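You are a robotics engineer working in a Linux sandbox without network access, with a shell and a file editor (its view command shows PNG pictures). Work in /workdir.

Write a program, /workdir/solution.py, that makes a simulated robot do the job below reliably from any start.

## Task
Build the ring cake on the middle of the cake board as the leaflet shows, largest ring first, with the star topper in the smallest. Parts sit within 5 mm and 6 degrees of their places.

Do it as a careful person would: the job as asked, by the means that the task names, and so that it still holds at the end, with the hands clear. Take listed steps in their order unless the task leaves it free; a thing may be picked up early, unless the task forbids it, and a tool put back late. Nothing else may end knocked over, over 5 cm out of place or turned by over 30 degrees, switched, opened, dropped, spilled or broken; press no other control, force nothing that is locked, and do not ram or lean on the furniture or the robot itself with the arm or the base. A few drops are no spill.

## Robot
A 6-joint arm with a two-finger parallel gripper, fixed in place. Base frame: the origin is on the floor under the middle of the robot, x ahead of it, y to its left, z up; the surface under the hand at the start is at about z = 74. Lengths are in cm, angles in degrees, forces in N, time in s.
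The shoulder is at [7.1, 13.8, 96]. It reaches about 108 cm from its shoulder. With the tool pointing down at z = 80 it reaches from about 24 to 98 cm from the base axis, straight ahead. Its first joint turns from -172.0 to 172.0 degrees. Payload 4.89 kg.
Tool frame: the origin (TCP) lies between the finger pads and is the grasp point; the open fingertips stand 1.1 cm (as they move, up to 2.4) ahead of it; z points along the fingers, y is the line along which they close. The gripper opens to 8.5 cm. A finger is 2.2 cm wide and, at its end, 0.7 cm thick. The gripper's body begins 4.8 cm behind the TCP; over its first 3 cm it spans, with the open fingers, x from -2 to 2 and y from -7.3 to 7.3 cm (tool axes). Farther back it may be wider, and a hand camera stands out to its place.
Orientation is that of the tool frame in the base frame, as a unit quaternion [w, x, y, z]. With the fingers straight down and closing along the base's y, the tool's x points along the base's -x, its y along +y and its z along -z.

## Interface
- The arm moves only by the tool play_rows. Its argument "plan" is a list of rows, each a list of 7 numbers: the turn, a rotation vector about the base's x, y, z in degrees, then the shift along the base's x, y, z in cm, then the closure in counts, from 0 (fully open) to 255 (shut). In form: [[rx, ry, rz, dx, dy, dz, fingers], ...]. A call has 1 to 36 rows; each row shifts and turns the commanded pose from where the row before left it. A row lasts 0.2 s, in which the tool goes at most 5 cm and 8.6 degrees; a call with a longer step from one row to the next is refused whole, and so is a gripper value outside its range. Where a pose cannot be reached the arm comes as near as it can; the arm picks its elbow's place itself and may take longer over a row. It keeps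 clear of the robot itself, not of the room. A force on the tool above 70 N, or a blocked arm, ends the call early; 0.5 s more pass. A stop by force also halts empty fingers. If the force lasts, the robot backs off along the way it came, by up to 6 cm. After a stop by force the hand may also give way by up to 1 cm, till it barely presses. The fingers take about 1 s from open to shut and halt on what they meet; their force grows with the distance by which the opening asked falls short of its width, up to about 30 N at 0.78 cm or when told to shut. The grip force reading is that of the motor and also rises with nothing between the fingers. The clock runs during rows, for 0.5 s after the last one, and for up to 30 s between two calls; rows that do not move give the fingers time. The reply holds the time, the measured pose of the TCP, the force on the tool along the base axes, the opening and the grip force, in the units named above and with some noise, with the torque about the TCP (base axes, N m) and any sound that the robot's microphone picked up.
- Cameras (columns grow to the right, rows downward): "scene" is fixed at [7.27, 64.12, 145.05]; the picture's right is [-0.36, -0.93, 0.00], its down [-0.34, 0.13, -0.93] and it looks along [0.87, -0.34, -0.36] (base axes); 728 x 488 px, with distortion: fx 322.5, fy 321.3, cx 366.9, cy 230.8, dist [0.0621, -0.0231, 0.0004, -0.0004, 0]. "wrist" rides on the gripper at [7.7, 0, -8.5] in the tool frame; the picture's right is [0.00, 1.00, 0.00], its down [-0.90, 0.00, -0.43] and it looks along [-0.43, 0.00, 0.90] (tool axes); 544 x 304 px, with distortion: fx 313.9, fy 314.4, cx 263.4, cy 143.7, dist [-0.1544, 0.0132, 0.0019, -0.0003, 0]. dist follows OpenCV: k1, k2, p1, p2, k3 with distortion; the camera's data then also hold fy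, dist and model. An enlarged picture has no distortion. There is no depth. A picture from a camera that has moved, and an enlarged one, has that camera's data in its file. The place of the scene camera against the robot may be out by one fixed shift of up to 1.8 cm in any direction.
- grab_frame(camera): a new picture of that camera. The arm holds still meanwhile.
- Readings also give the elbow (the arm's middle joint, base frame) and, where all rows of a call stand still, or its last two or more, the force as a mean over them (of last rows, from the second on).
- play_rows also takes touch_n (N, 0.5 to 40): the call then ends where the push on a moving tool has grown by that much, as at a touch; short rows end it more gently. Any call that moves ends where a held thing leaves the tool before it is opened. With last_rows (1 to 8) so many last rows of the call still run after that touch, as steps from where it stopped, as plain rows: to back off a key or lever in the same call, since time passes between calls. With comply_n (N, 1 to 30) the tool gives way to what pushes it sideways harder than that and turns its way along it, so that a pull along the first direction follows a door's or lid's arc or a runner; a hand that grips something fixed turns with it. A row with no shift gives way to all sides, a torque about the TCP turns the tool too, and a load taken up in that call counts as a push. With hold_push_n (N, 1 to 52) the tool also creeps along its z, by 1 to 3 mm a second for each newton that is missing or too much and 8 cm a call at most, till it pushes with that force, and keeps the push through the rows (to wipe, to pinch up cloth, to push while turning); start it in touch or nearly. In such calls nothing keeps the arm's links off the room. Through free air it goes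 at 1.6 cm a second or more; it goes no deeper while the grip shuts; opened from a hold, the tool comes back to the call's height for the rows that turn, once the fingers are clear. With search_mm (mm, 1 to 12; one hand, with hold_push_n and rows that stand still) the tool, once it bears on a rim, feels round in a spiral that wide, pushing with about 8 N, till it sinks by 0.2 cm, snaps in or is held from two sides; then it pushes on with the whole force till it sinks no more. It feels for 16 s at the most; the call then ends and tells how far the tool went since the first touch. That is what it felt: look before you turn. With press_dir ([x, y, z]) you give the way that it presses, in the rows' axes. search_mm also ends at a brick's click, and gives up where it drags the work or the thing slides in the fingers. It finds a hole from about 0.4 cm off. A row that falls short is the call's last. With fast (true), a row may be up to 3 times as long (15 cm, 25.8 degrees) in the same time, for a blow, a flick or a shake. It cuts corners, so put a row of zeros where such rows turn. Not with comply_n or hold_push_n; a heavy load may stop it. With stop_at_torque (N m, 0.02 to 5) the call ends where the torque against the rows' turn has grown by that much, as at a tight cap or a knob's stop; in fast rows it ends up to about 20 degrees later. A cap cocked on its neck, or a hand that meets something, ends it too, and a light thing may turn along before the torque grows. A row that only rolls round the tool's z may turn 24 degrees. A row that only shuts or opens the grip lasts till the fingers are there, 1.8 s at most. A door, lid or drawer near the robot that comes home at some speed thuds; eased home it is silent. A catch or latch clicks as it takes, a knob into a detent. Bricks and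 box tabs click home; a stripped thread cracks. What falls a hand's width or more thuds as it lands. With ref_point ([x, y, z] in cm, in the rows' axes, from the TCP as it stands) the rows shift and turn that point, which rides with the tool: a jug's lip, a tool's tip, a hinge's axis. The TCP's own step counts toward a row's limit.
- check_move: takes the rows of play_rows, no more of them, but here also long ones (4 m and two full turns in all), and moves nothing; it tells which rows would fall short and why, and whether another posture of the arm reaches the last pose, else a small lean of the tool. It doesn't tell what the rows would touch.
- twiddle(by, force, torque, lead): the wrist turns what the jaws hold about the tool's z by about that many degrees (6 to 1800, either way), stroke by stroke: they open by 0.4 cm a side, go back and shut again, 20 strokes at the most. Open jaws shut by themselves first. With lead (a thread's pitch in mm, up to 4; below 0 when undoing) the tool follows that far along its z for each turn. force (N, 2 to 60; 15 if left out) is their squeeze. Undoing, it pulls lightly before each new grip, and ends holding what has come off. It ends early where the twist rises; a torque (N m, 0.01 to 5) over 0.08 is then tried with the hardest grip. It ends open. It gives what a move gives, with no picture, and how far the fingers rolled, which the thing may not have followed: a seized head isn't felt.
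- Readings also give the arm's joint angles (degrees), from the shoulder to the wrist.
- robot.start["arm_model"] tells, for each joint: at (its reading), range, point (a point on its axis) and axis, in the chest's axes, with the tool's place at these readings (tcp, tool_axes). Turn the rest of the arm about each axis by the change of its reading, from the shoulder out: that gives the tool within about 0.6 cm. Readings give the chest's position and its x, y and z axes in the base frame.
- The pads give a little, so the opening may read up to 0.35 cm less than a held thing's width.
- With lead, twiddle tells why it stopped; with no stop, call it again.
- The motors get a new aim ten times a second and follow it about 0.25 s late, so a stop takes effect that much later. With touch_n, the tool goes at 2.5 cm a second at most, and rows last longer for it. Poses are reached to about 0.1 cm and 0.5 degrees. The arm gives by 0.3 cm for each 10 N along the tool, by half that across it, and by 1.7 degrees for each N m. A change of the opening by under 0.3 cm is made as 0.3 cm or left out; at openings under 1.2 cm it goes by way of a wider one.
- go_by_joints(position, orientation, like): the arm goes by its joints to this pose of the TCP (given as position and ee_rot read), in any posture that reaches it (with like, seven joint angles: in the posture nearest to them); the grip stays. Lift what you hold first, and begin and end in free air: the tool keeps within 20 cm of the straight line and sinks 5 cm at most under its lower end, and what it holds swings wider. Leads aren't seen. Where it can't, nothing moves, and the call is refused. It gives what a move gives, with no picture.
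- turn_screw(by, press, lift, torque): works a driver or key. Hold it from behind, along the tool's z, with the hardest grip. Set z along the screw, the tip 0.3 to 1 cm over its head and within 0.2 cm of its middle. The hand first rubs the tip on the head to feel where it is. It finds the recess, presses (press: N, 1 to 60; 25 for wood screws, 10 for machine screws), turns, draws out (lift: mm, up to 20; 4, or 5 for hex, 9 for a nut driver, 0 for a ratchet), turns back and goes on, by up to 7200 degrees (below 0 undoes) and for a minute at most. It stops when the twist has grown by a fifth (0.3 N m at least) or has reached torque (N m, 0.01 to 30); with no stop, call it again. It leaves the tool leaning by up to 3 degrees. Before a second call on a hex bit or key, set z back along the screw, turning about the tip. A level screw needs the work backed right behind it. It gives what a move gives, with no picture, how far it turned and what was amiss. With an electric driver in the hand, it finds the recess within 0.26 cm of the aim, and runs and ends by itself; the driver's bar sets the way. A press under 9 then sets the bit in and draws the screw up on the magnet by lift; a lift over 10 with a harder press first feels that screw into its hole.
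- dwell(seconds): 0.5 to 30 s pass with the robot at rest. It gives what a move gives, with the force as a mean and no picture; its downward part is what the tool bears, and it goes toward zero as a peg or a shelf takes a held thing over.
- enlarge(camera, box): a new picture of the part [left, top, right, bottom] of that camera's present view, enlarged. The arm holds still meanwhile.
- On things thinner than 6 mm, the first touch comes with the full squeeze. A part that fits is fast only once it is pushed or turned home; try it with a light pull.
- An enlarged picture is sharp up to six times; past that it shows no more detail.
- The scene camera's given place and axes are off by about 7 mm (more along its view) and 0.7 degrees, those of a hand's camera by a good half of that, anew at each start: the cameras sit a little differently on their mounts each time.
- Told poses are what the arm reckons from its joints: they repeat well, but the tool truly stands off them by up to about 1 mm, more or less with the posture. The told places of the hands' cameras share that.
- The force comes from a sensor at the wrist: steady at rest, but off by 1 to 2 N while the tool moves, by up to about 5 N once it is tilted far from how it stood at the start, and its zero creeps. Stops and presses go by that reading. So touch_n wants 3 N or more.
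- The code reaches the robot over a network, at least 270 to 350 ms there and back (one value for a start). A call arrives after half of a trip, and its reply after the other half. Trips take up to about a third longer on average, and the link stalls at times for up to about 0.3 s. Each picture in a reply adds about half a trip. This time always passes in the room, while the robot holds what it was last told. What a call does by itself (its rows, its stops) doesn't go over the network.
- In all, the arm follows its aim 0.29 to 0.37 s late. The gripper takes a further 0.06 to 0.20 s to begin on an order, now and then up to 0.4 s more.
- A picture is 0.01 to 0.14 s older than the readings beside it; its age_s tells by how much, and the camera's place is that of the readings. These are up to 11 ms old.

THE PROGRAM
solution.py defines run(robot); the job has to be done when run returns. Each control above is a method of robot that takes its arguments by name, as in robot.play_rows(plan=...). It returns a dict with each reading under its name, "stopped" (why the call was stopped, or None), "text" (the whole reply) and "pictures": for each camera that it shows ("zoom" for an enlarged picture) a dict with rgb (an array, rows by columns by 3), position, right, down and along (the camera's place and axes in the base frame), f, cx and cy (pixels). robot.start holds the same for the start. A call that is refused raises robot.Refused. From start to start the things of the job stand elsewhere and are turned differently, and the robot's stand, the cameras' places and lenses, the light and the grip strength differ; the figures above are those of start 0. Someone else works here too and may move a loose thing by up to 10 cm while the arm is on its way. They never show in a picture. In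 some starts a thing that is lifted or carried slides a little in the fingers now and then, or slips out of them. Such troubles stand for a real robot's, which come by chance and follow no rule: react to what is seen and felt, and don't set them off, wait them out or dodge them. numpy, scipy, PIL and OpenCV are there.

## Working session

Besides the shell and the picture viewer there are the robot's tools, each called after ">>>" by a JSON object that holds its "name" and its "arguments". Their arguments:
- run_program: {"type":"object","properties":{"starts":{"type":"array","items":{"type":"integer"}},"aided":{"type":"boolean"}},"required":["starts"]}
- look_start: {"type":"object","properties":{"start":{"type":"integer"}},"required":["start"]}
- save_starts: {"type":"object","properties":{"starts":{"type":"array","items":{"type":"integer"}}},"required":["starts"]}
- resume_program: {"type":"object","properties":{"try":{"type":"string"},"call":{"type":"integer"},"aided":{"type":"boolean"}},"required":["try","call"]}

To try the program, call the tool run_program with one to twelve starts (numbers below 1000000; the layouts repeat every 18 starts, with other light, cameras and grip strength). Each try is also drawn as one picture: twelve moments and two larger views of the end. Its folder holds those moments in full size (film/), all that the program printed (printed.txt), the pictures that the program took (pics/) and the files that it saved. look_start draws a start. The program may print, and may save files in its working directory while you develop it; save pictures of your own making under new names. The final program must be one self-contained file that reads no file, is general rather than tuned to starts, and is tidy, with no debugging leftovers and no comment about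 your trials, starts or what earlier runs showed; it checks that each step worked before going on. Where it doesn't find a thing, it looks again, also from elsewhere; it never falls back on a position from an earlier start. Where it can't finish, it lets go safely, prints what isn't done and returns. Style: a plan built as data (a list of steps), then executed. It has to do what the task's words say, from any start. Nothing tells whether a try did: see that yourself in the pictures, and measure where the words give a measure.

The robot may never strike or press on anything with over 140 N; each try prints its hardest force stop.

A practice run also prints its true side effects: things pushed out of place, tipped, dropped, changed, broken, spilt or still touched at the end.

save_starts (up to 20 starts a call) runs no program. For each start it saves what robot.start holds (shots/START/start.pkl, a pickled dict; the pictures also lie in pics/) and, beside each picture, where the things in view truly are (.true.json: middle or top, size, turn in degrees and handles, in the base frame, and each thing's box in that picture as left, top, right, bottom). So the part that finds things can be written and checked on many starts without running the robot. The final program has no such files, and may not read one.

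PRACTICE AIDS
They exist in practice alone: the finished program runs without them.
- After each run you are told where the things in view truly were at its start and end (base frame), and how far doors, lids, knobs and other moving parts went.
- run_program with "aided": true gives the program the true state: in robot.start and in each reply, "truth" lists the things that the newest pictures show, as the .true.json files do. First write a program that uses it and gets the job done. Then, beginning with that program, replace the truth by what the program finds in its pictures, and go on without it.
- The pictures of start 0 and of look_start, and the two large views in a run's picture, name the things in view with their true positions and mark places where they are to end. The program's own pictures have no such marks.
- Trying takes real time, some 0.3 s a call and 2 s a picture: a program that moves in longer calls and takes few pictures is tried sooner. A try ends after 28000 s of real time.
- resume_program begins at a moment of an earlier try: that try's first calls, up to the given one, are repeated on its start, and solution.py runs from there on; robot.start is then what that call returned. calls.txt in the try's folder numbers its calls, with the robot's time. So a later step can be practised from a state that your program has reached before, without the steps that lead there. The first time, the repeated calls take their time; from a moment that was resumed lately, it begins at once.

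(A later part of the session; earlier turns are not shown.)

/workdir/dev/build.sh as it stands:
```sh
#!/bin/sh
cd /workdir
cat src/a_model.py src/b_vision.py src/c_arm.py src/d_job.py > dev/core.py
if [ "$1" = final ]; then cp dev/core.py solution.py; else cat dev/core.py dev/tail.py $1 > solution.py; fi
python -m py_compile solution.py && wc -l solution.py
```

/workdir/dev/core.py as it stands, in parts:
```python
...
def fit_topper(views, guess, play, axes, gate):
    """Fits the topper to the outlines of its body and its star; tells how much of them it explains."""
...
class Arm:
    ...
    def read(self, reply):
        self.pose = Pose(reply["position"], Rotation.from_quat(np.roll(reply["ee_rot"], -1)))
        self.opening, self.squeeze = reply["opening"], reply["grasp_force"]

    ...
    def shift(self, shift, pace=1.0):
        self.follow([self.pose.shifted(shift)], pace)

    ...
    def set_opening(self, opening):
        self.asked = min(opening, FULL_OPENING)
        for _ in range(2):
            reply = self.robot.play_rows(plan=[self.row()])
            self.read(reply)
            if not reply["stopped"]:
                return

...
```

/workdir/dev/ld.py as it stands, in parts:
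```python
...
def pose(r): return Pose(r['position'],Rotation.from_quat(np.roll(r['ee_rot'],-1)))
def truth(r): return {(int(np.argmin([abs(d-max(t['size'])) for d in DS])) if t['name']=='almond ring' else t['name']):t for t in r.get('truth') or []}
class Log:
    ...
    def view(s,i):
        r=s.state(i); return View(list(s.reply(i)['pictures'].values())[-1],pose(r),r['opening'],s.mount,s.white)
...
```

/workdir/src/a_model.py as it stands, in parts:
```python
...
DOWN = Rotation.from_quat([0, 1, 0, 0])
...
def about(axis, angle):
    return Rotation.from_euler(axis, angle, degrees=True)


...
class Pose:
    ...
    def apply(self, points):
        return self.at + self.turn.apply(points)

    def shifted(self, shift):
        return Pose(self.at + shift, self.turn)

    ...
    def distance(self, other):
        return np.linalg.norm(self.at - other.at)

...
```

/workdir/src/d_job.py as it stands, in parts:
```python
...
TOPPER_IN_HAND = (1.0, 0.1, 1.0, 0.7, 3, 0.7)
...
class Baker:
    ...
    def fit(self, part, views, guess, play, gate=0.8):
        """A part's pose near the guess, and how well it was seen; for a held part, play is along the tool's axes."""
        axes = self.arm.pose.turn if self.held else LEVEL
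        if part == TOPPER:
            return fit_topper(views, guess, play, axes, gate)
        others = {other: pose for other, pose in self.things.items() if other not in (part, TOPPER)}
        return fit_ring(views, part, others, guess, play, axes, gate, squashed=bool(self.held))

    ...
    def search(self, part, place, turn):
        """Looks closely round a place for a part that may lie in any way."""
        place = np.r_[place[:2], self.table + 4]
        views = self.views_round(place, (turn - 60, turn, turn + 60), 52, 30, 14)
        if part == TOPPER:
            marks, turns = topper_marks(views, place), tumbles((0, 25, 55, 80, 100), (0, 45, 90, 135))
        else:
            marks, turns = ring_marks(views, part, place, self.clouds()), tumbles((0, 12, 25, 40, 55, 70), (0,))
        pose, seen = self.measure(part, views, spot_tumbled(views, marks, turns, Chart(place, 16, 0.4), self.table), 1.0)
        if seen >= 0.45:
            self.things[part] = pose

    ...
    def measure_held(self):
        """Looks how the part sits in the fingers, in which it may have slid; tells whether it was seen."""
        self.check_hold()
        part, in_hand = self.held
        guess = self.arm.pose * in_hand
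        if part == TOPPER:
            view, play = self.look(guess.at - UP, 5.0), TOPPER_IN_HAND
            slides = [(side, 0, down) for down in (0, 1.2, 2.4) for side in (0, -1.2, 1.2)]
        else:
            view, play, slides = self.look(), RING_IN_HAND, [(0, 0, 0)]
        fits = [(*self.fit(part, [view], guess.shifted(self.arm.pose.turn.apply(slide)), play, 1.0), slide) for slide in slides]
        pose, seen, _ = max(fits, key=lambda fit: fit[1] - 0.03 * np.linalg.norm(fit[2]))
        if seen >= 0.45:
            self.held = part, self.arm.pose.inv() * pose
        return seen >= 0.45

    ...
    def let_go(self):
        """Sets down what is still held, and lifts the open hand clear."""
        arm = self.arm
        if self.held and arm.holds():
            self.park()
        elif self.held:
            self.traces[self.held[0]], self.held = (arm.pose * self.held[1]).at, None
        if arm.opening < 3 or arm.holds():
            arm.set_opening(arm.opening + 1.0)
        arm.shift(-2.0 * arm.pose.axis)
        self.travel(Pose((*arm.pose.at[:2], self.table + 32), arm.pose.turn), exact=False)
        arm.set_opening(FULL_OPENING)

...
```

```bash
    def find_board(self):
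        for rough in self.board_sightings():
            if rough is None:
                continue
            self.board, self.heading = rough, bearing(rough - self.arm.shoulder)
            view, = self.tour([(-6, 0, 31, 0)])
            middle = spot_board([view], Chart(rough, 25), rough[2])
            if middle is not None:
                around = view.pixels(middle + 10 * circle(90))
                around = around[sample(view.clear, around, 0) > 0]
                self.white = np.median([sample(plane, around) for plane in np.moveaxis(view.colour, 2, 0)], axis=1) * WHITE_OVER_TABLE
                view.set_white(self.white)
                self.board = middle
                if self.locate_board([view]):
                    return
        self.board = None
        raise Mishap("no cake board is to be seen")

    def calibrate(self):
        """Feels the board's height, and works out how the wrist camera sits."""
        arm, tip = self.arm, fingertip_reach(0.0)
        if not self.locate_board(self.tour([(-4, 0, 20, 0)])):
            self.find_board()
        touched = self.board
        arm.set_opening(0.0)
        self.travel(Pose(self.board + (tip + 2.5) * UP, arm.pose.turn), exact=False)
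        for depth in (5.0, 1.0):
            if not arm.feel(-depth * UP, depth / 30):
                raise Mishap("the board was not felt")
            self.board = np.r_[self.board[:2], arm.pose.at[2] - tip + 0.04]
            arm.shift(0.5 * UP)
        arm.shift(3 * UP)
        arm.set_opening(FULL_OPENING)
        views = self.tour(MOUNT_VIEWS)
        mount = fit_mount(views, self.board)
        if mount is None or not self.locate_board(views) or flat_length(self.board - touched) > 4:
            raise Mishap("the board was not seen to stay in place")
        self.mount = mount

    def survey(self):
        """Finds the board, the parts and all that is in the way, from new viewpoints each time."""
        shift = next(self.survey_shifts)
        views = self.tour(np.add(SURVEY_VIEWS, shift))
        if not self.locate_board(views, 25):
            raise Mishap("the cake board is not to be seen")
        self.chart = chart = Chart(self.board, 56)
        self.heading = table_front(views, chart, self.table, bearing(self.board - self.arm.shoulder))
        for part in [part for part in self.things if not self.on_cake(part)]:
            self.miss(part)
        for size, guess in spot_rings(views, chart, self.table + RING_HEIGHT / 2, set(range(TOPPER)) - set(self.things)).items():
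            ring, seen = self.measure(size, views, [guess])
            if seen >= 0.7 and ring.tilt < 2:
                self.things[size] = ring
            else:
                self.traces.setdefault(size, guess.at)
        self.map_clutter(views)
        self.inspect_cake()
        topper = spot_topper(views, chart, self.table + HALF_HEIGHTS[TOPPER])
        for part, place in [(TOPPER, topper), *self.traces.items()]:
            if part not in self.things and place is not None:
                self.search(part, place, shift[3])
        self.map_clutter(views)

    def map_clutter(self, views):
        self.clutter = clutter_heights(views, self.chart, self.table, self.clouds() + [self.board + BOARD_CLOUD])

    def build(self, last):
        """Brings the parts up to this one into their places, lowest first, setting aside what is in the way."""
        for _ in range(6 + 2 * last):
            part = next((part for part in range(last + 1) if not self.seated(part)), None)
            if part is None:
                return
            blocker = self.blocker(part)
            if blocker is not None:
                self.take(blocker, self.parking(blocker), 2.5)
                self.park()
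            elif part in self.things:
                self.put_on_cake(part)
            else:
                raise Mishap("the part is not to be seen")
            self.inspect_cake()
        raise Mishap("the parts do not stay in their places")

    def withdraw(self):
        self.build(TOPPER)
        self.check_board(*self.tour([(-22, 0, 31, 0)]))

    def look_afresh(self):
        self.let_go()
        if self.clutter is not None:
            self.survey()


PLAN = [
    ("find the cake board", Baker.find_board, ()),
    ("feel the board and calibrate the camera", Baker.calibrate, ()),
    ("find the rings and the topper", Baker.survey, ()),
    *[(f"stack ring {size + 1}", Baker.build, (size,)) for size in range(TOPPER)],
    ("set the star topper", Baker.build, (TOPPER,)),
    ("take the hand away", Baker.withdraw, ()),
]
TRIES = 8


def attempt(baker, step, arguments):
    """Tries a step, looking afresh after each mishap; tells what stopped it, or None if it is done."""
    trouble = None
    for _ in range(TRIES):
        try:
            if trouble:
                baker.look_afresh()
            step(baker, *arguments)
            return None
        except (Mishap, baker.robot.Refused) as mishap:
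            trouble = mishap
    return trouble


def run(robot):
    baker = Baker(robot)
    for index, (name, step, arguments) in enumerate(PLAN):
        trouble = attempt(baker, step, arguments)
        if trouble:
            with contextlib.suppress(Mishap, robot.Refused):
                baker.let_go()
            print(f"Could not {name}: {trouble}. Not done: {'; '.join(entry[0] for entry in PLAN[index:])}.")
            return
    print("The ring cake is built.")
EOF
python - <<'EOF'
t=open('/workdir/dev/tail.py').read()
old=t[t.index("for _n in 'find_board stack_ring"):t.index("_run = run")]
t=t.replace(old,'''for _n in 'find_board build put_on_cake take park bring_near let_go release search'.split(): _trace(Baker, _n, True)
_trace(Baker, 'calibrate', True, lambda a: '%s %s' % (a[0].board, a[0].mount))
_trace(Baker, 'survey', True, lambda a: '%s %.1f %s' % (a[0].board, a[0].heading, a[0].things))
_trace(Baker, 'inspect_cake', True, lambda a: ' '.join('%d:%.2f' % (p, np.linalg.norm(a[0].things[p].at - a[0].place(p))) for p in sorted(a[0].things) if a[0].on_cake(p)))
_trace(Baker, 'locate_board', False, lambda a: a[0].board)
_trace(Baker, 'measure_held', False, lambda a: (a[0].held, a[0].arm.pose * a[0].held[1], a[0].arm.squeeze))
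_trace(Baker, 'lower', False, lambda a: (a[0].arm.pose * a[0].held[1], a[0].arm.squeeze))
for _n in 'choose_grip choose_seat fit check_part check_board check_hold'.split(): _trace(Baker, _n)
_trace(Arm, 'pinch', False, lambda a: (a[0].asked, a[0].opening, a[0].squeeze))
_trace(Arm, 'play')
PLAN = [(n, getattr(Baker, f.__name__), a) for n, f, a in PLAN]
''')
t=t.replace("if not before or r is not None or extra(a): _log(","if name not in ('play', 'check_hold', 'check_part', 'check_board') and (not before or r is not None or extra(a)): _log(")
t=t.replace("sum('> take_' in l for l in _R.lines)","sum('> take ' in l for l in _R.lines)")
t=t.replace("        key = int(np.argmin([abs(d - max(t['size'])) for d in _DS])) if t['name'] == 'almond ring' else t['name']","        key = int(np.argmin([abs(d - max(t['size'])) for d in _DS])) if t['name'] == 'almond ring' else 7 if t['name'] == 'star topper' else t['name']")
t=t.replace("View.__repr__ = lambda v: 'V'","View.__repr__ = lambda v: 'V'\nnp.set_printoptions(legacy='1.25')")
open('/workdir/dev/tail.py','w').write(t)
EOF
dev/build.sh
```

```text
1320 solution.py
```

```bash
cd /workdir && python - <<'EOF'
d=open('src/d_job.py').read()
old=d[d.index("        elif self.held:\n            self.traces"):d.index("        arm.shift(-2.0 * arm.pose.axis)")]
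d=d.replace(old,'''        elif self.held:
            self.traces[self.held[0]], self.held = (arm.pose * self.held[1]).at, None
            arm.set_opening(arm.opening + 1.0)
''')
open('src/d_job.py','w').write(d)
EOF
dev/build.sh
cat > dev/v1.py <<'EOF'
from ld import *
import time
L=Log('011_start0'); print(L.board,L.mount)
for i,inh in ((217,None),(220,None),(225,None),(230,None),(236,None)):
    v=L.view(i); tool=v.tool
    tr=[truth(c[2]).get('star topper') for c in L.calls[:i]]; tr=[t for t in tr if t][-1]
    guess=tool*Pose((0,0,7.2-4),about('z',180)*DOWN)
    t0=time.time(); fits=[]
    for down in (0,1.2,2.4):
        for side in (0,-1.2,1.2):
            p,s=fit_topper([v],guess.shifted(tool.turn.apply((side,0,down))),TOPPER_IN_HAND,tool.turn,1.0); fits.append((round(s,2),(side,down),p))
    fits.sort(key=lambda f:-f[0]); print(i,tr['centre'],tr['tilt'],'%.1fs'%(time.time()-t0)); [print('   ',f) for f in fits[:3]+[f for f in fits if f[1]==(0,0)]]
EOF
cd dev && python v1.py
```

```text
1319 solution.py
[ 75.03 -17.93  75.2 ] [-0.38  0.12  0.93  0.23 -0.21  0.25]
217 [73.2, -53.5, 80.0] 0 0.4s
    (np.float64(0.73), (1.2, 0), P([ 73.24 -53.34  79.86] y101 t2.1))
    (np.float64(0.73), (0, 1.2), P([ 73.24 -53.36  79.83] y101 t2.1))
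    (np.float64(0.73), (0, 2.4), P([ 73.24 -53.37  79.81] y101 t2.0))
    (np.float64(0.71), (0, 0), P([ 73.24 -53.35  79.85] y101 t2.1))
220 [74.9, -19.3, 89.0] 2 0.5s
    (np.float64(0.6), (1.2, 0), P([ 75.   -18.92  89.48] y90 t1.4))
    (np.float64(0.6), (-1.2, 2.4), P([ 74.98 -19.15  88.98] y90 t1.3))
    (np.float64(0.59), (0, 1.2), P([ 74.98 -19.09  89.11] y90 t1.2))
    (np.float64(0.57), (0, 0), P([ 74.98 -19.04  89.23] y90 t1.5))
225 [74.9, -19.3, 90.0] 2 0.5s
    (np.float64(0.69), (1.2, 0), P([ 75.04 -19.05  90.24] y90 t2.2))
    (np.float64(0.69), (1.2, 1.2), P([ 75.04 -19.13  90.05] y90 t2.1))
    (np.float64(0.67), (-1.2, 0), P([ 75.03 -19.15  90.03] y90 t1.7))
    (np.float64(0.65), (0, 0), P([ 75.03 -19.14  90.05] y90 t1.9))
230 [75.0, -19.3, 89.9] 2 0.4s
    (np.float64(0.67), (1.2, 0), P([ 75.05 -19.15  90.09] y90 t2.2))
    (np.float64(0.67), (1.2, 1.2), P([ 75.05 -19.23  89.92] y90 t2.0))
    (np.float64(0.65), (-1.2, 1.2), P([ 75.04 -19.25  89.88] y90 t1.9))
    (np.float64(0.63), (0, 0), P([ 75.05 -19.25  89.89] y90 t2.1))
236 [75.2, -18.2, 91.2] 2 0.5s
    (np.float64(0.74), (0, 1.2), P([ 75.28 -18.15  91.06] y90 t2.2))
    (np.float64(0.74), (0, 2.4), P([ 75.28 -18.21  90.91] y90 t2.4))
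    (np.float64(0.74), (-1.2, 2.4), P([ 75.28 -18.28  90.8 ] y90 t2.1))
    (np.float64(0.73), (0, 0), P([ 75.28 -18.07  91.27] y90 t2.7))
```

```bash
cd /workdir && python - <<'EOF'
d=open('src/d_job.py').read()
old=d[d.index("        fits = [(*self.fit(part, [view], guess.shifted"):d.index("        if seen >= 0.45:\n            self.held")]
d=d.replace(old,'''        starts = [guess.shifted(self.arm.pose.turn.apply(slide)) for slide in slides]
        pose, _ = max((self.fit(part, [view], start, play, 1.0) for start in starts), key=lambda fit: fit[1] - 0.03 * fit[0].distance(guess))
        pose, seen = self.fit(part, [view], pose, play, 0.5)
''')
open('src/d_job.py','w').write(d)
EOF
dev/build.sh
```

```text
1320 solution.py
```

>>> {"name": "run_program", "arguments": {"starts": [0,1,3,11,14,7], "aided": true}}

```text
start 0: the program ran to its end; ended at 3776 s after 1990 calls; force stops 0; side effects: none; picture: runs/018_start0/film.png
truly, at the start (base frame, cm): cake board middle [75.0, -18.0, 74.6], turned -90.0 degrees; almond ring middle [80.9, 4.3, 74.7], turned -9.0 degrees; almond ring middle [79.7, -38.6, 74.7], turned 17.0 degrees; almond ring middle [63.0, -35.5, 74.7], turned 62.0 degrees; almond ring middle [63.0, -1.5, 74.7], turned 93.0 degrees; almond ring middle [58.9, -20.9, 74.7], turned 109.0 degrees; almond ring middle [67.6, 12.0, 74.7], turned 166.0 degrees; almond ring middle [61.1, -10.7, 74.7], turned -176.0 degrees; star topper middle [73.1, -53.5, 78.0], turned 98.0 degrees; red tape gun middle [70.4, 25.0, 76.9], turned 0.0 degrees
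truly, at the end (base frame, cm): cake board middle [75.0, -18.0, 74.6], turned -90.0 degrees; almond ring middle [75.0, -18.0, 75.9], turned -10.0 degrees; almond ring middle [75.0, -17.9, 77.4], turned 20.0 degrees; almond ring middle [75.0, -18.0, 78.9], turned 53.0 degrees; almond ring middle [75.3, -17.4, 80.4], turned 89.0 degrees; almond ring middle [71.6, -29.0, 75.4], turned 108.0 degrees; almond ring middle [78.3, -2.0, 74.7], turned 165.0 degrees; almond ring middle [61.1, -10.7, 74.7], turned -176.0 degrees; star topper middle [73.1, -53.5, 78.0], turned 98.0 degrees; leaflet middle [103.7, -21.3, 87.3], turned -98.0 degrees; topper rest middle [69.5, -45.2, 74.8], turned 0.0 degrees
truly, parts that move: brown carton right bottom flap turns from 90 (shut) to 0 (open) degrees: -0 at the start, -0 to -0 on the way, -0 at the end; brown carton right wall turns from 90 (shut) to 0 (open) degrees: 2 at the start, 2 to 2 on the way, 2 at the end; brown carton back wall turns from 90 (shut) to 0 (open) degrees: 178 at the start, 178 to 178 on the way, 178 at the end; brown carton back top flap turns from 90 (shut) to 0 (open) degrees: 0 at the start, 0 to 0 on the way, 0 at the end; brown carton back bottom flap turns from 90 (shut) to 0 (open) degrees: 0 at the start, 0 to 0 on the way, 0 at the end
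Could not stack ring 6: the fingers found nothing to hold. Not done: stack ring 6; stack ring 7; set the star topper; take the hand away.
takes 51 ['play@250:stopped in row 5: the held thing left th', 'play@404:stopped in row 5: the held thing left th', 'play@526:stopped in row 6: the held thing left th', 'play@618:stopped in row 8: the held thing left th', 'play@762:stopped in row 14: the held thing left t', 'play@1239:stopped in row 5: the held thing left th', 'play@1428:stopped in row 6: the held thing left th', 'play@1742:stopped in row 8: the held thing left th', 'play@1805:stopped in row 5: the held thing left th', 'choose_grip[4]@1848:there is no room or reach for the hand', 'take[2]@1885:a finger touched something on its way in', 'choose_grip[4]@1917:there is no room or reach for the hand', 'pinch[2.1]@1987:the fingers found nothing to hold'] 4377s

start 1: the program ran to its end; ended at 897 s after 461 calls; force stops 0; side effects: none; picture: runs/018_start1/film.png
truly, at the start (base frame, cm): cake board middle [90.0, -18.0, 74.6], turned -90.0 degrees; almond ring middle [99.0, 0.6, 74.7], turned 176.0 degrees; almond ring middle [94.8, -37.5, 74.7], turned 29.0 degrees; almond ring middle [77.0, -33.7, 74.7], turned 94.0 degrees; almond ring middle [82.4, -1.5, 74.7], turned 96.0 degrees; almond ring middle [75.1, -20.0, 74.7], turned 96.0 degrees; almond ring middle [87.3, 12.8, 74.7], turned 6.0 degrees; almond ring middle [70.9, -7.6, 74.7], turned -166.0 degrees; star topper middle [76.0, -47.5, 78.0], turned -157.0 degrees
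truly, at the end (base frame, cm): cake board middle [90.0, -18.0, 74.6], turned -90.0 degrees; almond ring middle [90.0, -17.9, 75.9], turned 177.0 degrees; almond ring middle [90.1, -17.9, 77.4], turned 74.0 degrees; almond ring middle [90.1, -18.0, 78.9], turned 93.0 degrees; almond ring middle [90.1, -17.9, 80.4], turned 97.0 degrees; almond ring middle [90.2, -17.6, 81.9], turned 93.0 degrees; almond ring middle [90.2, -17.9, 83.4], turned 23.0 degrees; almond ring middle [90.2, -18.0, 84.9], turned -154.0 degrees; star topper middle [90.3, -18.0, 88.5], turned 90.0 degrees; topper rest middle [84.5, -45.2, 74.8], turned 0.0 degrees
truly, parts that move: brown carton right wall turns from 90 (shut) to 0 (open) degrees: 2 at the start, 2 to 2 on the way, 2 at the end; brown carton back top flap turns from 90 (shut) to 0 (open) degrees: 0 at the start, 0 to 0 on the way, 0 at the end; brown carton back wall turns from 90 (shut) to 0 (open) degrees: 178 at the start, 178 to 178 on the way, 178 at the end
The ring cake is built.
takes 13 ['check_part[0]@47:the part is not where it was'] 1030s

start 3: the program ran to its end; ended at 2443 s after 1321 calls; force stops 0; side effects: none; picture: runs/018_start3/film.png
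truly, at the start (base frame, cm): cake board middle [40.3, -58.7, 74.6], turned -135.0 degrees; almond ring middle [61.4, -50.3, 74.7], turned -50.0 degrees; almond ring middle [31.5, -80.0, 74.7], turned -28.0 degrees; almond ring middle [19.0, -62.2, 74.7], turned 23.0 degrees; almond ring middle [44.8, -38.8, 74.7], turned 51.0 degrees; almond ring middle [26.2, -48.8, 74.7], turned 79.0 degrees; almond ring middle [53.5, -32.0, 74.7], turned 53.0 degrees; almond ring middle [32.4, -37.5, 74.7], turned 139.0 degrees; star topper middle [9.8, -77.7, 78.0], turned 178.0 degrees
truly, at the end (base frame, cm): cake board middle [40.3, -58.6, 74.6], turned -135.0 degrees; almond ring middle [40.3, -58.6, 75.9], turned -51.0 degrees; almond ring middle [40.4, -58.5, 77.4], turned -28.0 degrees; almond ring middle [40.4, -58.8, 78.9], turned 10.0 degrees; almond ring middle [40.4, -58.7, 80.4], turned 59.0 degrees; almond ring middle [40.3, -58.8, 81.9], turned 81.0 degrees; almond ring middle [40.2, -58.8, 83.4], turned 33.0 degrees; almond ring middle [40.3, -58.8, 84.9], turned 138.0 degrees; star topper middle [40.3, -58.8, 88.5], turned -135.0 degrees; topper rest middle [17.2, -74.0, 74.8], turned -45.0 degrees
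truly, parts that move: brown carton right bottom flap turns from 90 (shut) to 0 (open) degrees: -0 at the start, -0 to -0 on the way, -0 at the end; brown carton right wall turns from 90 (shut) to 0 (open) degrees: 2 at the start, 2 to 2 on the way, 2 at the end; brown carton back wall turns from 90 (shut) to 0 (open) degrees: 178 at the start, 178 to 178 on the way, 178 at the end; brown carton back bottom flap turns from 90 (shut) to 0 (open) degrees: 0 at the start, 0 to 0 on the way, 0 at the end; brown carton back top flap turns from 90 (shut) to 0 (open) degrees: 0 at the start, 0 to 0 on the way, 0 at the end; brown carton right top flap turns from 90 (shut) to 0 (open) degrees: -0 at the start, -0 to -0 on the way, -0 at the end
The ring cake is built.
takes 37 ['check_part[1]@82:the part is not where it was', 'play@346:stopped in row 1: the held thing left th', 'check_hold@347:the part slipped out of the fingers', 'play@1203:stopped in row 3: the held thing left th'] 2996s

start 11: the program ran to its end; ended at 1127 s after 603 calls; force stops 0; side effects: none; picture: runs/018_start11/film.png
truly, at the start (base frame, cm): cake board middle [40.3, -51.6, 74.6], turned -135.0 degrees; almond ring middle [56.9, -41.6, 74.7], turned -43.0 degrees; almond ring middle [33.1, -73.8, 74.7], turned 8.0 degrees; almond ring middle [21.3, -56.0, 74.7], turned 32.0 degrees; almond ring middle [42.9, -31.5, 74.7], turned 45.0 degrees; almond ring middle [26.2, -41.7, 74.7], turned 79.0 degrees; almond ring middle [50.6, -22.5, 74.7], turned 122.0 degrees; almond ring middle [34.6, -36.6, 74.7], turned 141.0 degrees; star topper middle [23.5, -82.2, 78.0], turned -3.0 degrees; red tape gun middle [67.5, -17.9, 76.9], turned -45.0 degrees; brown carton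 right bottom flap middle [73.4, 3.0, 74.4], turned to -0.0 degrees (shut 90.0, open 0.0); brown carton right wall middle [79.2, -2.8, 74.4], turned to 2.0 degrees (shut 90.0, open 0.0); brown carton back bottom flap middle [75.6, 5.8, 75.1], turned to 0.0 degrees (shut 90.0, open 0.0); brown carton back wall middle [81.7, -0.3, 75.1], turned to 178.0 degrees (shut 90.0, open 0.0); brown carton right top flap middle [85.0, -8.6, 74.4], turned to -0.0 degrees (shut 90.0, open 0.0); brown carton back top flap middle [87.8, -6.4, 75.1], turned to 0.0 degrees (shut 90.0, open 0.0)
truly, at the end (base frame, cm): cake board middle [40.1, -51.6, 74.6], turned -136.0 degrees; almond ring middle [40.0, -51.5, 75.9], turned -44.0 degrees; almond ring middle [32.3, -51.8, 76.5], turned -82.0 degrees; almond ring middle [39.0, -51.8, 78.2], turned 35.0 degrees; almond ring middle [42.9, -31.5, 74.7], turned 45.0 degrees; almond ring middle [26.2, -41.7, 74.7], turned 79.0 degrees; almond ring middle [50.6, -22.5, 74.7], turned 122.0 degrees; almond ring middle [34.6, -36.6, 74.7], turned 141.0 degrees; star topper middle [23.5, -82.2, 78.0], turned -3.0 degrees; topper rest middle [17.2, -67.0, 74.8], turned -45.0 degrees
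truly, parts that move: brown carton right bottom flap turns from 90 (shut) to 0 (open) degrees: -0 at the start, -0 to -0 on the way, -0 at the end; brown carton right wall turns from 90 (shut) to 0 (open) degrees: 2 at the start, 2 to 2 on the way, 2 at the end; brown carton back bottom flap turns from 90 (shut) to 0 (open) degrees: 0 at the start, 0 to 0 on the way, 0 at the end; brown carton back wall turns from 90 (shut) to 0 (open) degrees: 178 at the start, 178 to 178 on the way, 178 at the end; brown carton right top flap turns from 90 (shut) to 0 (open) degrees: -0 at the start, -0 to -0 on the way, -0 at the end; brown carton back top flap turns from 90 (shut) to 0 (open) degrees: 0 at the start, 0 to 0 on the way, 0 at the end
Could not stack ring 3: the board is not where it was. Not done: stack ring 3; stack ring 4; stack ring 5; stack ring 6; stack ring 7; set the star topper; take the hand away.
takes 13 ['play@249:stopped in row 3: the held thing left th', 'check_board@298:the board is not where it was', 'check_board@336:the board is not where it was', 'pinch[2.05]@416:the fingers found nothing to hold', 'check_board@454:the board is not where it was', 'pinch[2.05]@524:the fingers found nothing to hold', 'check_board@562:the board is not where it was', 'check_board@600:the board is not where it was'] 1162s

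start 14: the program ran to its end; ended at 631 s after 325 calls; force stops 0; side effects: none; picture: runs/018_start14/film.png
truly, at the start (base frame, cm): cake board middle [71.1, -7.4, 74.6], turned -84.0 degrees; almond ring middle [75.3, 11.7, 74.7], turned 3.0 degrees; almond ring middle [73.5, -26.5, 74.7], turned 31.0 degrees; almond ring middle [58.0, -25.5, 74.7], turned 62.0 degrees; almond ring middle [58.0, 8.5, 74.7], turned 93.0 degrees; almond ring middle [54.4, -11.0, 74.7], turned 125.0 degrees; almond ring middle [52.6, 17.3, 74.7], turned 176.0 degrees; almond ring middle [53.0, -1.2, 74.7], turned -173.0 degrees; star topper middle [62.8, -43.9, 78.0], turned 120.0 degrees; topper rest middle [64.5, -35.2, 74.8], turned 0.0 degrees
truly, at the end (base frame, cm): cake board middle [71.1, -7.4, 74.6], turned -84.0 degrees; almond ring middle [71.1, -7.4, 75.9], turned 1.0 degrees; almond ring middle [71.2, -7.3, 77.4], turned 31.0 degrees; almond ring middle [71.2, -7.4, 78.9], turned 62.0 degrees; almond ring middle [71.3, -7.4, 80.4], turned 93.0 degrees; almond ring middle [71.3, -7.5, 81.9], turned 125.0 degrees; almond ring middle [71.2, -7.3, 83.4], turned 176.0 degrees; almond ring middle [71.3, -7.4, 84.9], turned -173.0 degrees; star topper middle [71.3, -7.4, 88.5], turned 90.0 degrees; topper rest middle [64.5, -35.2, 74.8], turned 0.0 degrees
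truly, parts that move: brown carton back top flap turns from 90 (shut) to 0 (open) degrees: 0 at the start, 0 to 0 on the way, 0 at the end; brown carton back wall turns from 90 (shut) to 0 (open) degrees: 178 at the start, 178 to 178 on the way, 178 at the end; brown carton back bottom flap turns from 90 (shut) to 0 (open) degrees: 0 at the start, 0 to 0 on the way, 0 at the end
The ring cake is built.
takes 8 [] 735s

start 7: the program ran to its end; ended at 1825 s after 970 calls; force stops 1, the hardest at 70 N; side effects: none; picture: runs/018_start7/film.png
truly, at the start (base frame, cm): cake board middle [79.1, -17.2, 74.6], turned -97.0 degrees; almond ring middle [79.9, 1.0, 74.7], turned 6.0 degrees; almond ring middle [80.5, -37.3, 74.7], turned 24.0 degrees; almond ring middle [59.2, -38.5, 74.7], turned 56.0 degrees; almond ring middle [63.0, -1.5, 74.7], turned 93.0 degrees; almond ring middle [60.8, -21.6, 74.7], turned 125.0 degrees; almond ring middle [60.0, 10.4, 74.7], turned 159.0 degrees; almond ring middle [57.0, -11.5, 74.7], turned -174.0 degrees; star topper middle [67.3, -52.6, 78.0], turned -97.0 degrees
truly, at the end (base frame, cm): cake board middle [78.9, -17.1, 74.6], turned -96.0 degrees; almond ring middle [78.8, -17.0, 75.9], turned 7.0 degrees; almond ring middle [76.4, -14.6, 77.5], turned 54.0 degrees; almond ring middle [76.5, -35.1, 74.7], turned 46.0 degrees; almond ring middle [79.7, -6.0, 76.8], turned 147.0 degrees; almond ring middle [86.0, -1.3, 74.7], turned 176.0 degrees; almond ring middle [60.0, 10.4, 74.7], turned 159.0 degrees; almond ring middle [57.0, -11.5, 74.7], turned -174.0 degrees; star topper middle [67.3, -52.6, 78.0], turned -97.0 degrees; leaflet middle [103.0, -21.7, 87.3], turned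 -95.0 degrees; red tape gun middle [70.4, 25.0, 76.9], turned 0.0 degrees
truly, parts that move: brown carton right wall turns from 90 (shut) to 0 (open) degrees: 2 at the start, 2 to 2 on the way, 2 at the end; brown carton right bottom flap turns from 90 (shut) to 0 (open) degrees: -0 at the start, -0 to -0 on the way, -0 at the end; brown carton right top flap turns from 90 (shut) to 0 (open) degrees: -0 at the start, -0 to -0 on the way, -0 at the end
Could not stack ring 5: the board is not where it was. Not done: stack ring 5; stack ring 6; stack ring 7; set the star topper; take the hand away.
takes 23 ['check_part[1]@87:the part is not where it was', 'pinch[2.1]@527:the fingers found nothing to hold', 'check_board@562:the board is not where it was', 'check_board@600:the board is not where it was', 'pinch[2.05]@702:the fingers found nothing to hold', 'pinch[2.05]@772:the fingers found nothing to hold', 'play@849:stopped in row 1: the held thing left th', 'check_board@929:the board is not where it was', 'check_board@967:the board is not where it was'] 2057s
```

```bash
cd /workdir && cut -c1-190 runs/018_start7/log.txt | grep -v "choose_\|> release\|> take\|> bring" | sed -n 28,150p
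```

```text
 44    92     fit [7, P([ 67.13 -52.68  77.45] y90 t25.0), 1.0] -> (P([ 67.34 -52.48  77.86] y83 t1.6), 0.7543406728702017) 
 44    92     fit [7, P([ 67.53 -52.28  77.85] y45 t0.0), 1.0] -> (P([ 67.38 -52.45  77.85] y80 t0.1), 0.7634135735581479) 
 44    92     fit [7, P([ 67.53 -52.28  76.65] y45 t0.0), 1.0] -> (P([ 67.35 -52.44  77.84] y83 t1.5), 0.7292497921955136) 
 44    92     fit [7, P([ 67.13 -53.08  77.85] y110 t0.0), 1.0] -> (P([ 67.38 -52.45  77.85] y80 t0.1), 0.7681700904399246) 
 44    92     fit [7, P([ 67.13 -53.08  77.05] y110 t25.0), 1.0] -> (P([ 67.35 -52.49  77.85] y82 t1.6), 0.7456340585392618) 
 44    92     fit [7, P([ 67.93 -52.68  77.85] y135 t0.0), 1.0] -> (P([ 67.38 -52.45  77.85] y80 t0.1), 0.7622198064891823) 
 44    92     fit [7, P([ 67.93 -52.68  76.65] y135 t0.0), 1.0] -> (P([ 67.34 -52.44  77.84] y83 t1.7), 0.7267480702694501) 
 44    92 survey [] -> None [ 79.13 -17.13  75.05] 0.8 {5: P([60.01 10.58 74.61] y0 t0.0), 2: P([ 59.26 -38.36  74.6 ] y0 t0.3), 3: P([63.07 -1.33 74.63] y0 t0.1), 0: P([79.91  1.21 74.63] y
 44    92 > build [0]
 44    92   > put_on_cake [0]
 47   102       fit [0, P([79.91  1.21 74.63] y0 t0.2)] -> (P([79.87  1.12 74.64] y0 t0.1), 0.9) 
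 50   108       fit [0, P([79.87  1.12 74.64] y0 t0.1)] -> (P([79.85  1.13 74.65] y0 t0.1), 0.8333333333333334) 
 56   119          truth 0 [79.9, 1.1, 74.7] yaw 6.0 tilt 0
 64   133          truth 0 [79.8, 1.1, 74.7] yaw 6.0 tilt 0
 67   138       pinch [2.0, 8] -> None (1.415, 1.76, 11.1)
 68   140          truth 0 [79.7, 1.1, 77.2] yaw 6.0 tilt 0
 69   142          truth 0 [79.7, -0.1, 77.2] yaw 6.0 tilt 0
 70   142       fit [0, P([79.76 -0.06 77.09] y0 t0.1), 1.0] -> (P([79.77  0.03 77.04] y0 t0.8), 0.8333333333333334) 
 70   142       fit [0, P([79.77  0.03 77.04] y0 t0.8), 0.5] -> (P([79.78  0.03 77.02] y0 t0.9), 0.8333333333333334) 
 70   142       measure_held [] -> True ((0, P([0.01 5.7  2.01] y-0 t1.0)), P([79.78  0.03 77.02] y0 t0.9), 10.9)
 71   146        truth 0 [79.0, -17.2, 77.3] yaw 6.0 tilt 1
 72   146     locate_board [] -> True [ 79.11 -17.1   75.05]
 73   148        truth 0 [79.1, -17.3, 77.3] yaw 6.0 tilt 1
 74   149        truth 0 [79.0, -17.2, 77.2] yaw 6.0 tilt 2
 75   153        truth 0 [79.0, -17.2, 76.0] yaw 6.0 tilt 0
 75   153     lower [P([ 79.13 -17.13  75.8 ] y0 t0.0), 1.3] -> True (P([ 79.13 -17.11  75.73] y0 t0.3), 11.1)
 76   154          truth 0 [79.0, -17.2, 75.9] yaw 6.0 tilt 0
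 77   156   > inspect_cake []
 84   167     locate_board [] -> True [ 79.2  -17.13  75.05]
 84   167     fit [0, P([ 79.13 -17.11  75.8 ] y0 t0.0), 1.0] -> (P([ 79.09 -17.08  75.81] y0 t0.4), 1.0) 
 84   167     fit [0, P([ 79.13 -17.11  75.73] y0 t0.3), 1.0] -> (P([ 79.07 -17.08  75.83] y-0 t0.7), 1.0) 
 84   167   inspect_cake [] -> None 0:0.13
 84   167 > build [1]
 84   167   > put_on_cake [1]
 86   174          truth 1 [77.7, -32.6, 74.7] yaw 25.0 tilt 0
 87   174       fit [1, P([ 80.55 -37.22  74.6 ] y-0 t0.2)] -> (P([ 77.8  -32.52  74.61] y0 t0.2), 0.6333333333333333) 
 87   174       MISHAP in check_part: the part is not where it was
 87   174 > let_go []
 90   182 > survey []
102   204   locate_board [25] -> True [ 79.14 -17.15  75.05]
102   204   fit [2, P([ 59.39 -38.4   74.6 ] y0 t0.0), 0.8] -> (P([ 59.29 -38.36  74.58] y-0 t0.2), 1.0) 
102   204   fit [2, P([ 59.39 -38.4   74.6 ] y0 t0.0), 0.8] -> (P([ 59.34 -38.43  74.46] y-0 t1.7), 1.0) 
102   204   fit [4, P([ 60.89 -21.4   74.6 ] y0 t0.0), 0.8] -> (P([ 60.84 -21.49  74.62] y-0 t0.1), 1.0) 
102   204   fit [4, P([ 60.89 -21.4   74.6 ] y0 t0.0), 0.8] -> (P([ 60.81 -21.55  74.92] y0 t4.3), 0.9666666666666667) 
102   204   fit [3, P([63.14 -1.4  74.6 ] y0 t0.0), 0.8] -> (P([63.05 -1.34 74.61] y0 t0.2), 1.0) 
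102   204   fit [3, P([63.14 -1.4  74.6 ] y0 t0.0), 0.8] -> (P([63.07 -1.36 74.65] y0 t1.8), 1.0) 
102   204   fit [1, P([ 77.89 -32.4   74.6 ] y0 t0.0), 0.8] -> (P([ 77.86 -32.55  74.59] y-0 t0.2), 1.0) 
102   204   fit [1, P([ 77.89 -32.4   74.6 ] y0 t0.0), 0.8] -> (P([ 77.88 -32.56  74.55] y-0 t1.2), 1.0) 
102   204   fit [6, P([ 57.14 -11.4   74.6 ] y0 t0.0), 0.8] -> (P([ 57.08 -11.39  74.62] y0 t0.1), 1.0) 
102   204   fit [6, P([ 57.14 -11.4   74.6 ] y0 t0.0), 0.8] -> (P([ 57.1  -11.4   74.71] y0 t10.0), 1.0) 
102   204   fit [5, P([60.14 10.6  74.6 ] y0 t0.0), 0.8] -> (P([60.01 10.64 74.6 ] y0 t0.2), 1.0) 
102   204   fit [5, P([60.14 10.6  74.6 ] y0 t0.0), 0.8] -> (P([60.03 10.51 74.82] y0 t7.0), 1.0) 
102   204   > inspect_cake []
109   217     locate_board [] -> True [ 79.19 -17.13  75.05]
109   217     fit [0, P([ 79.09 -17.08  75.8 ] y0 t0.0), 1.0] -> (P([ 79.08 -17.08  75.81] y0 t0.4), 1.0) 
109   217     fit [0, P([ 79.09 -17.08  75.81] y0 t0.4), 1.0] -> (P([ 79.08 -17.08  75.81] y0 t0.6), 1.0) 
109   217   inspect_cake [] -> None 0:0.12
109   217   > search [7, 15]
119   232     fit [7, P([ 67.29 -52.4   77.85] y90 t0.0), 1.0] -> (P([ 67.39 -52.42  77.85] y86 t0.1), 0.6926235616882082) 
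119   232     fit [7, P([ 67.29 -52.4   77.45] y90 t0.0), 1.0] -> (P([ 67.35 -52.39  77.86] y84 t1.7), 0.7142533636566397) 
119   232     fit [7, P([ 67.29 -52.8   77.85] y110 t0.0), 1.0] -> (P([ 67.39 -52.42  77.85] y86 t0.1), 0.6926235616882082) 
119   232     fit [7, P([ 67.29 -52.8   77.05] y110 t25.0), 1.0] -> (P([ 67.35 -52.4   77.85] y83 t1.7), 0.709223347806489) 
119   232     fit [7, P([ 67.29 -52.8   77.85] y90 t0.0), 1.0] -> (P([ 67.39 -52.42  77.85] y86 t0.1), 0.6926235616882082) 
119   232     fit [7, P([ 67.29 -52.8   77.05] y90 t25.0), 1.0] -> (P([ 67.35 -52.4   77.85] y84 t1.7), 0.709223347806489) 
119   232     fit [7, P([ 67.69 -52.    77.85] y45 t0.0), 1.0] -> (P([ 67.39 -52.42  77.85] y86 t0.1), 0.6926235616882082) 
119   232     fit [7, P([ 67.69 -52.    77.05] y45 t0.0), 1.0] -> (P([ 67.35 -52.39  77.85] y83 t1.8), 0.7086909948319998) 
119   232     fit [7, P([ 66.89 -52.8   77.85] y132 t0.0), 1.0] -> (P([ 67.39 -52.42  77.85] y86 t0.1), 0.6939145666513308) 
119   232     fit [7, P([ 66.89 -52.8   77.85] y132 t25.0), 1.0] -> (P([ 67.06 -52.69  77.91] y123 t10.7), 0.3946294485416854) 
119   232 survey [] -> None [ 79.19 -17.13  75.05] 0.3 {0: P([ 79.08 -17.08  75.81] y0 t0.4), 2: P([ 59.29 -38.36  74.58] y-0 t0.2), 4: P([ 60.84 -21.49  74.62] y-0 t0.1), 3: P([63.05 -1.34 
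119   232 > build [1]
119   232   > put_on_cake [1]
122   242       fit [1, P([ 77.86 -32.55  74.59] y-0 t0.2)] -> (P([ 77.79 -32.5   74.6 ] y0 t0.2), 0.9333333333333333) 
125   248       fit [1, P([ 77.79 -32.5   74.6 ] y0 t0.2)] -> (P([ 77.8  -32.49  74.6 ] y0 t0.2), 0.8666666666666667) 
127   252          truth 1 [77.8, -32.6, 74.7] yaw 25.0 tilt 0
134   263       pinch [2.0, 7] -> None (1.5399999999999998, 1.79, 9.1)
135   265          truth 1 [77.7, -32.5, 77.2] yaw 25.0 tilt 0
136   267          truth 1 [77.6, -33.5, 77.2] yaw 25.0 tilt 0
137   267       fit [1, P([ 77.6  -33.46  77.01] y0 t0.1), 1.0] -> (P([ 77.61 -33.36  77.08] y0 t0.6), 0.8333333333333334) 
137   267       fit [1, P([ 77.61 -33.36  77.08] y0 t0.6), 0.5] -> (P([ 77.61 -33.35  77.1 ] y0 t0.7), 0.8333333333333334) 
137   267       measure_held [] -> True ((1, P([0.02 5.05 1.88] y-30 t0.7)), P([ 77.61 -33.35  77.1 ] y0 t0.7), 7.8)
138   271        truth 1 [79.1, -17.3, 78.7] yaw 25.0 tilt 0
139   271     locate_board [] -> True [ 79.14 -17.06  75.05]
140   273        truth 1 [79.3, -17.2, 78.6] yaw 25.0 tilt 0
141   274        truth 1 [79.2, -17.3, 78.7] yaw 25.0 tilt 1
142   278        truth 1 [79.2, -17.3, 77.4] yaw 25.0 tilt 0
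142   278     lower [P([ 79.19 -17.13  77.3 ] y0 t0.0), 1.3] -> True (P([ 79.14 -17.18  77.37] y0 t0.2), 8.4)
144   281   > inspect_cake []
151   292     locate_board [] -> True [ 79.19 -17.14  75.05]
151   292     fit [1, P([ 79.14 -17.18  77.3 ] y0 t0.0), 1.0] -> (P([ 79.12 -17.18  77.29] y0 t0.6), 1.0) 
151   292     fit [1, P([ 79.14 -17.18  77.37] y0 t0.2), 1.0] -> (P([ 79.16 -17.15  77.19] y0 t1.2), 1.0) 
151   292     fit [0, P([ 79.08 -17.08  75.8 ] y0 t0.0), 1.0] -> (P([ 79.09 -17.14  75.8 ] y0 t0.1), 1.0) 
151   292   inspect_cake [] -> None 0:0.10 1:0.08
151   292 > build [2]
151   292   > put_on_cake [2]
154   300       fit [2, P([ 59.29 -38.36  74.58] y-0 t0.2)] -> (P([ 59.28 -38.35  74.59] y-0 t0.2), 0.9333333333333333) 
157   305       fit [2, P([ 59.28 -38.35  74.59] y-0 t0.2)] -> (P([ 59.26 -38.34  74.6 ] y-0 t0.1), 0.8666666666666667) 
159   309          truth 2 [59.3, -38.4, 74.7] yaw 56.0 tilt 0
166   321       pinch [2.05, 6] -> None (1.5899999999999996, 1.83, 8.4)
167   323          truth 2 [59.3, -38.4, 77.2] yaw 57.0 tilt 0
168   326          truth 2 [68.4, -28.7, 77.5] yaw 57.0 tilt 0
169   326          truth 2 [68.4, -28.8, 77.5] yaw 57.0 tilt 0
169   326       fit [2, P([ 68.38 -28.63  77.38] y-0 t0.1), 1.0] -> (P([ 68.5  -28.65  77.34] y-0 t0.3), 0.8333333333333334) 
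169   326       fit [2, P([ 68.5  -28.65  77.34] y-0 t0.3), 0.5] -> (P([ 68.5  -28.65  77.33] y-0 t0.3), 0.8333333333333334) 
169   326       measure_held [] -> True ((2, P([-0.05 -4.25  1.96] y-30 t0.5)), P([ 68.5  -28.65  77.33] y-0 t0.3), 8.5)
170   330        truth 2 [79.2, -17.2, 80.3] yaw 57.0 tilt 1
171   330     locate_board [] -> True [ 79.12 -17.12  75.05]
172   335        truth 2 [79.2, -17.2, 78.9] yaw 57.0 tilt 0
172   335     lower [P([ 79.19 -17.14  78.8 ] y0 t0.0), 1.3] -> True (P([ 79.21 -17.15  78.71] y-0 t0.0), 8.2)
174   338   > inspect_cake []
181   349     locate_board [] -> True [ 79.17 -17.13  75.05]
181   349     fit [2, P([ 79.21 -17.15  78.8 ] y-0 t0.0), 1.0] -> (P([ 79.17 -17.08  78.8 ] y-0 t0.5), 0.9333333333333333) 
181   349     fit [2, P([ 79.21 -17.15  78.71] y-0 t0.0), 1.0] -> (P([ 79.18 -17.09  78.8 ] y-0 t1.3), 0.9333333333333333) 
181   349     fit [1, P([ 79.12 -17.18  77.3 ] y0 t0.0), 1.0] -> (P([ 78.88 -17.07  77.29] y0 t0.2), 0.5666666666666667) 
181   349     fit [0, P([ 79.09 -17.14  75.8 ] y0 t0.0), 1.0] -> (P([ 79.02 -17.14  75.75] y0 t0.0), 0.9) 
181   349   inspect_cake [] -> None 0:0.16 1:0.30 2:0.05
181   349 > build [3]
181   349   > put_on_cake [3]
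184   356       fit [3, P([63.05 -1.34 74.61] y0 t0.2)] -> (P([63.04 -1.43 74.61] y0 t0.2), 0.8666666666666667) 
187   361       fit [3, P([63.04 -1.43 74.61] y0 t0.2)] -> (P([63.04 -1.41 74.61] y0 t0.2), 0.9) 
195   376          truth 3 [63.0, -1.6, 74.7] yaw 93.0 tilt 0
198   381       pinch [2.05, 5] -> None (1.5399999999999996, 1.87, 8.7)
199   383          truth 3 [63.0, -1.6, 77.2] yaw 93.0 tilt 0
200   385          truth 3 [68.3, -6.7, 77.2] yaw 93.0 tilt 0
```

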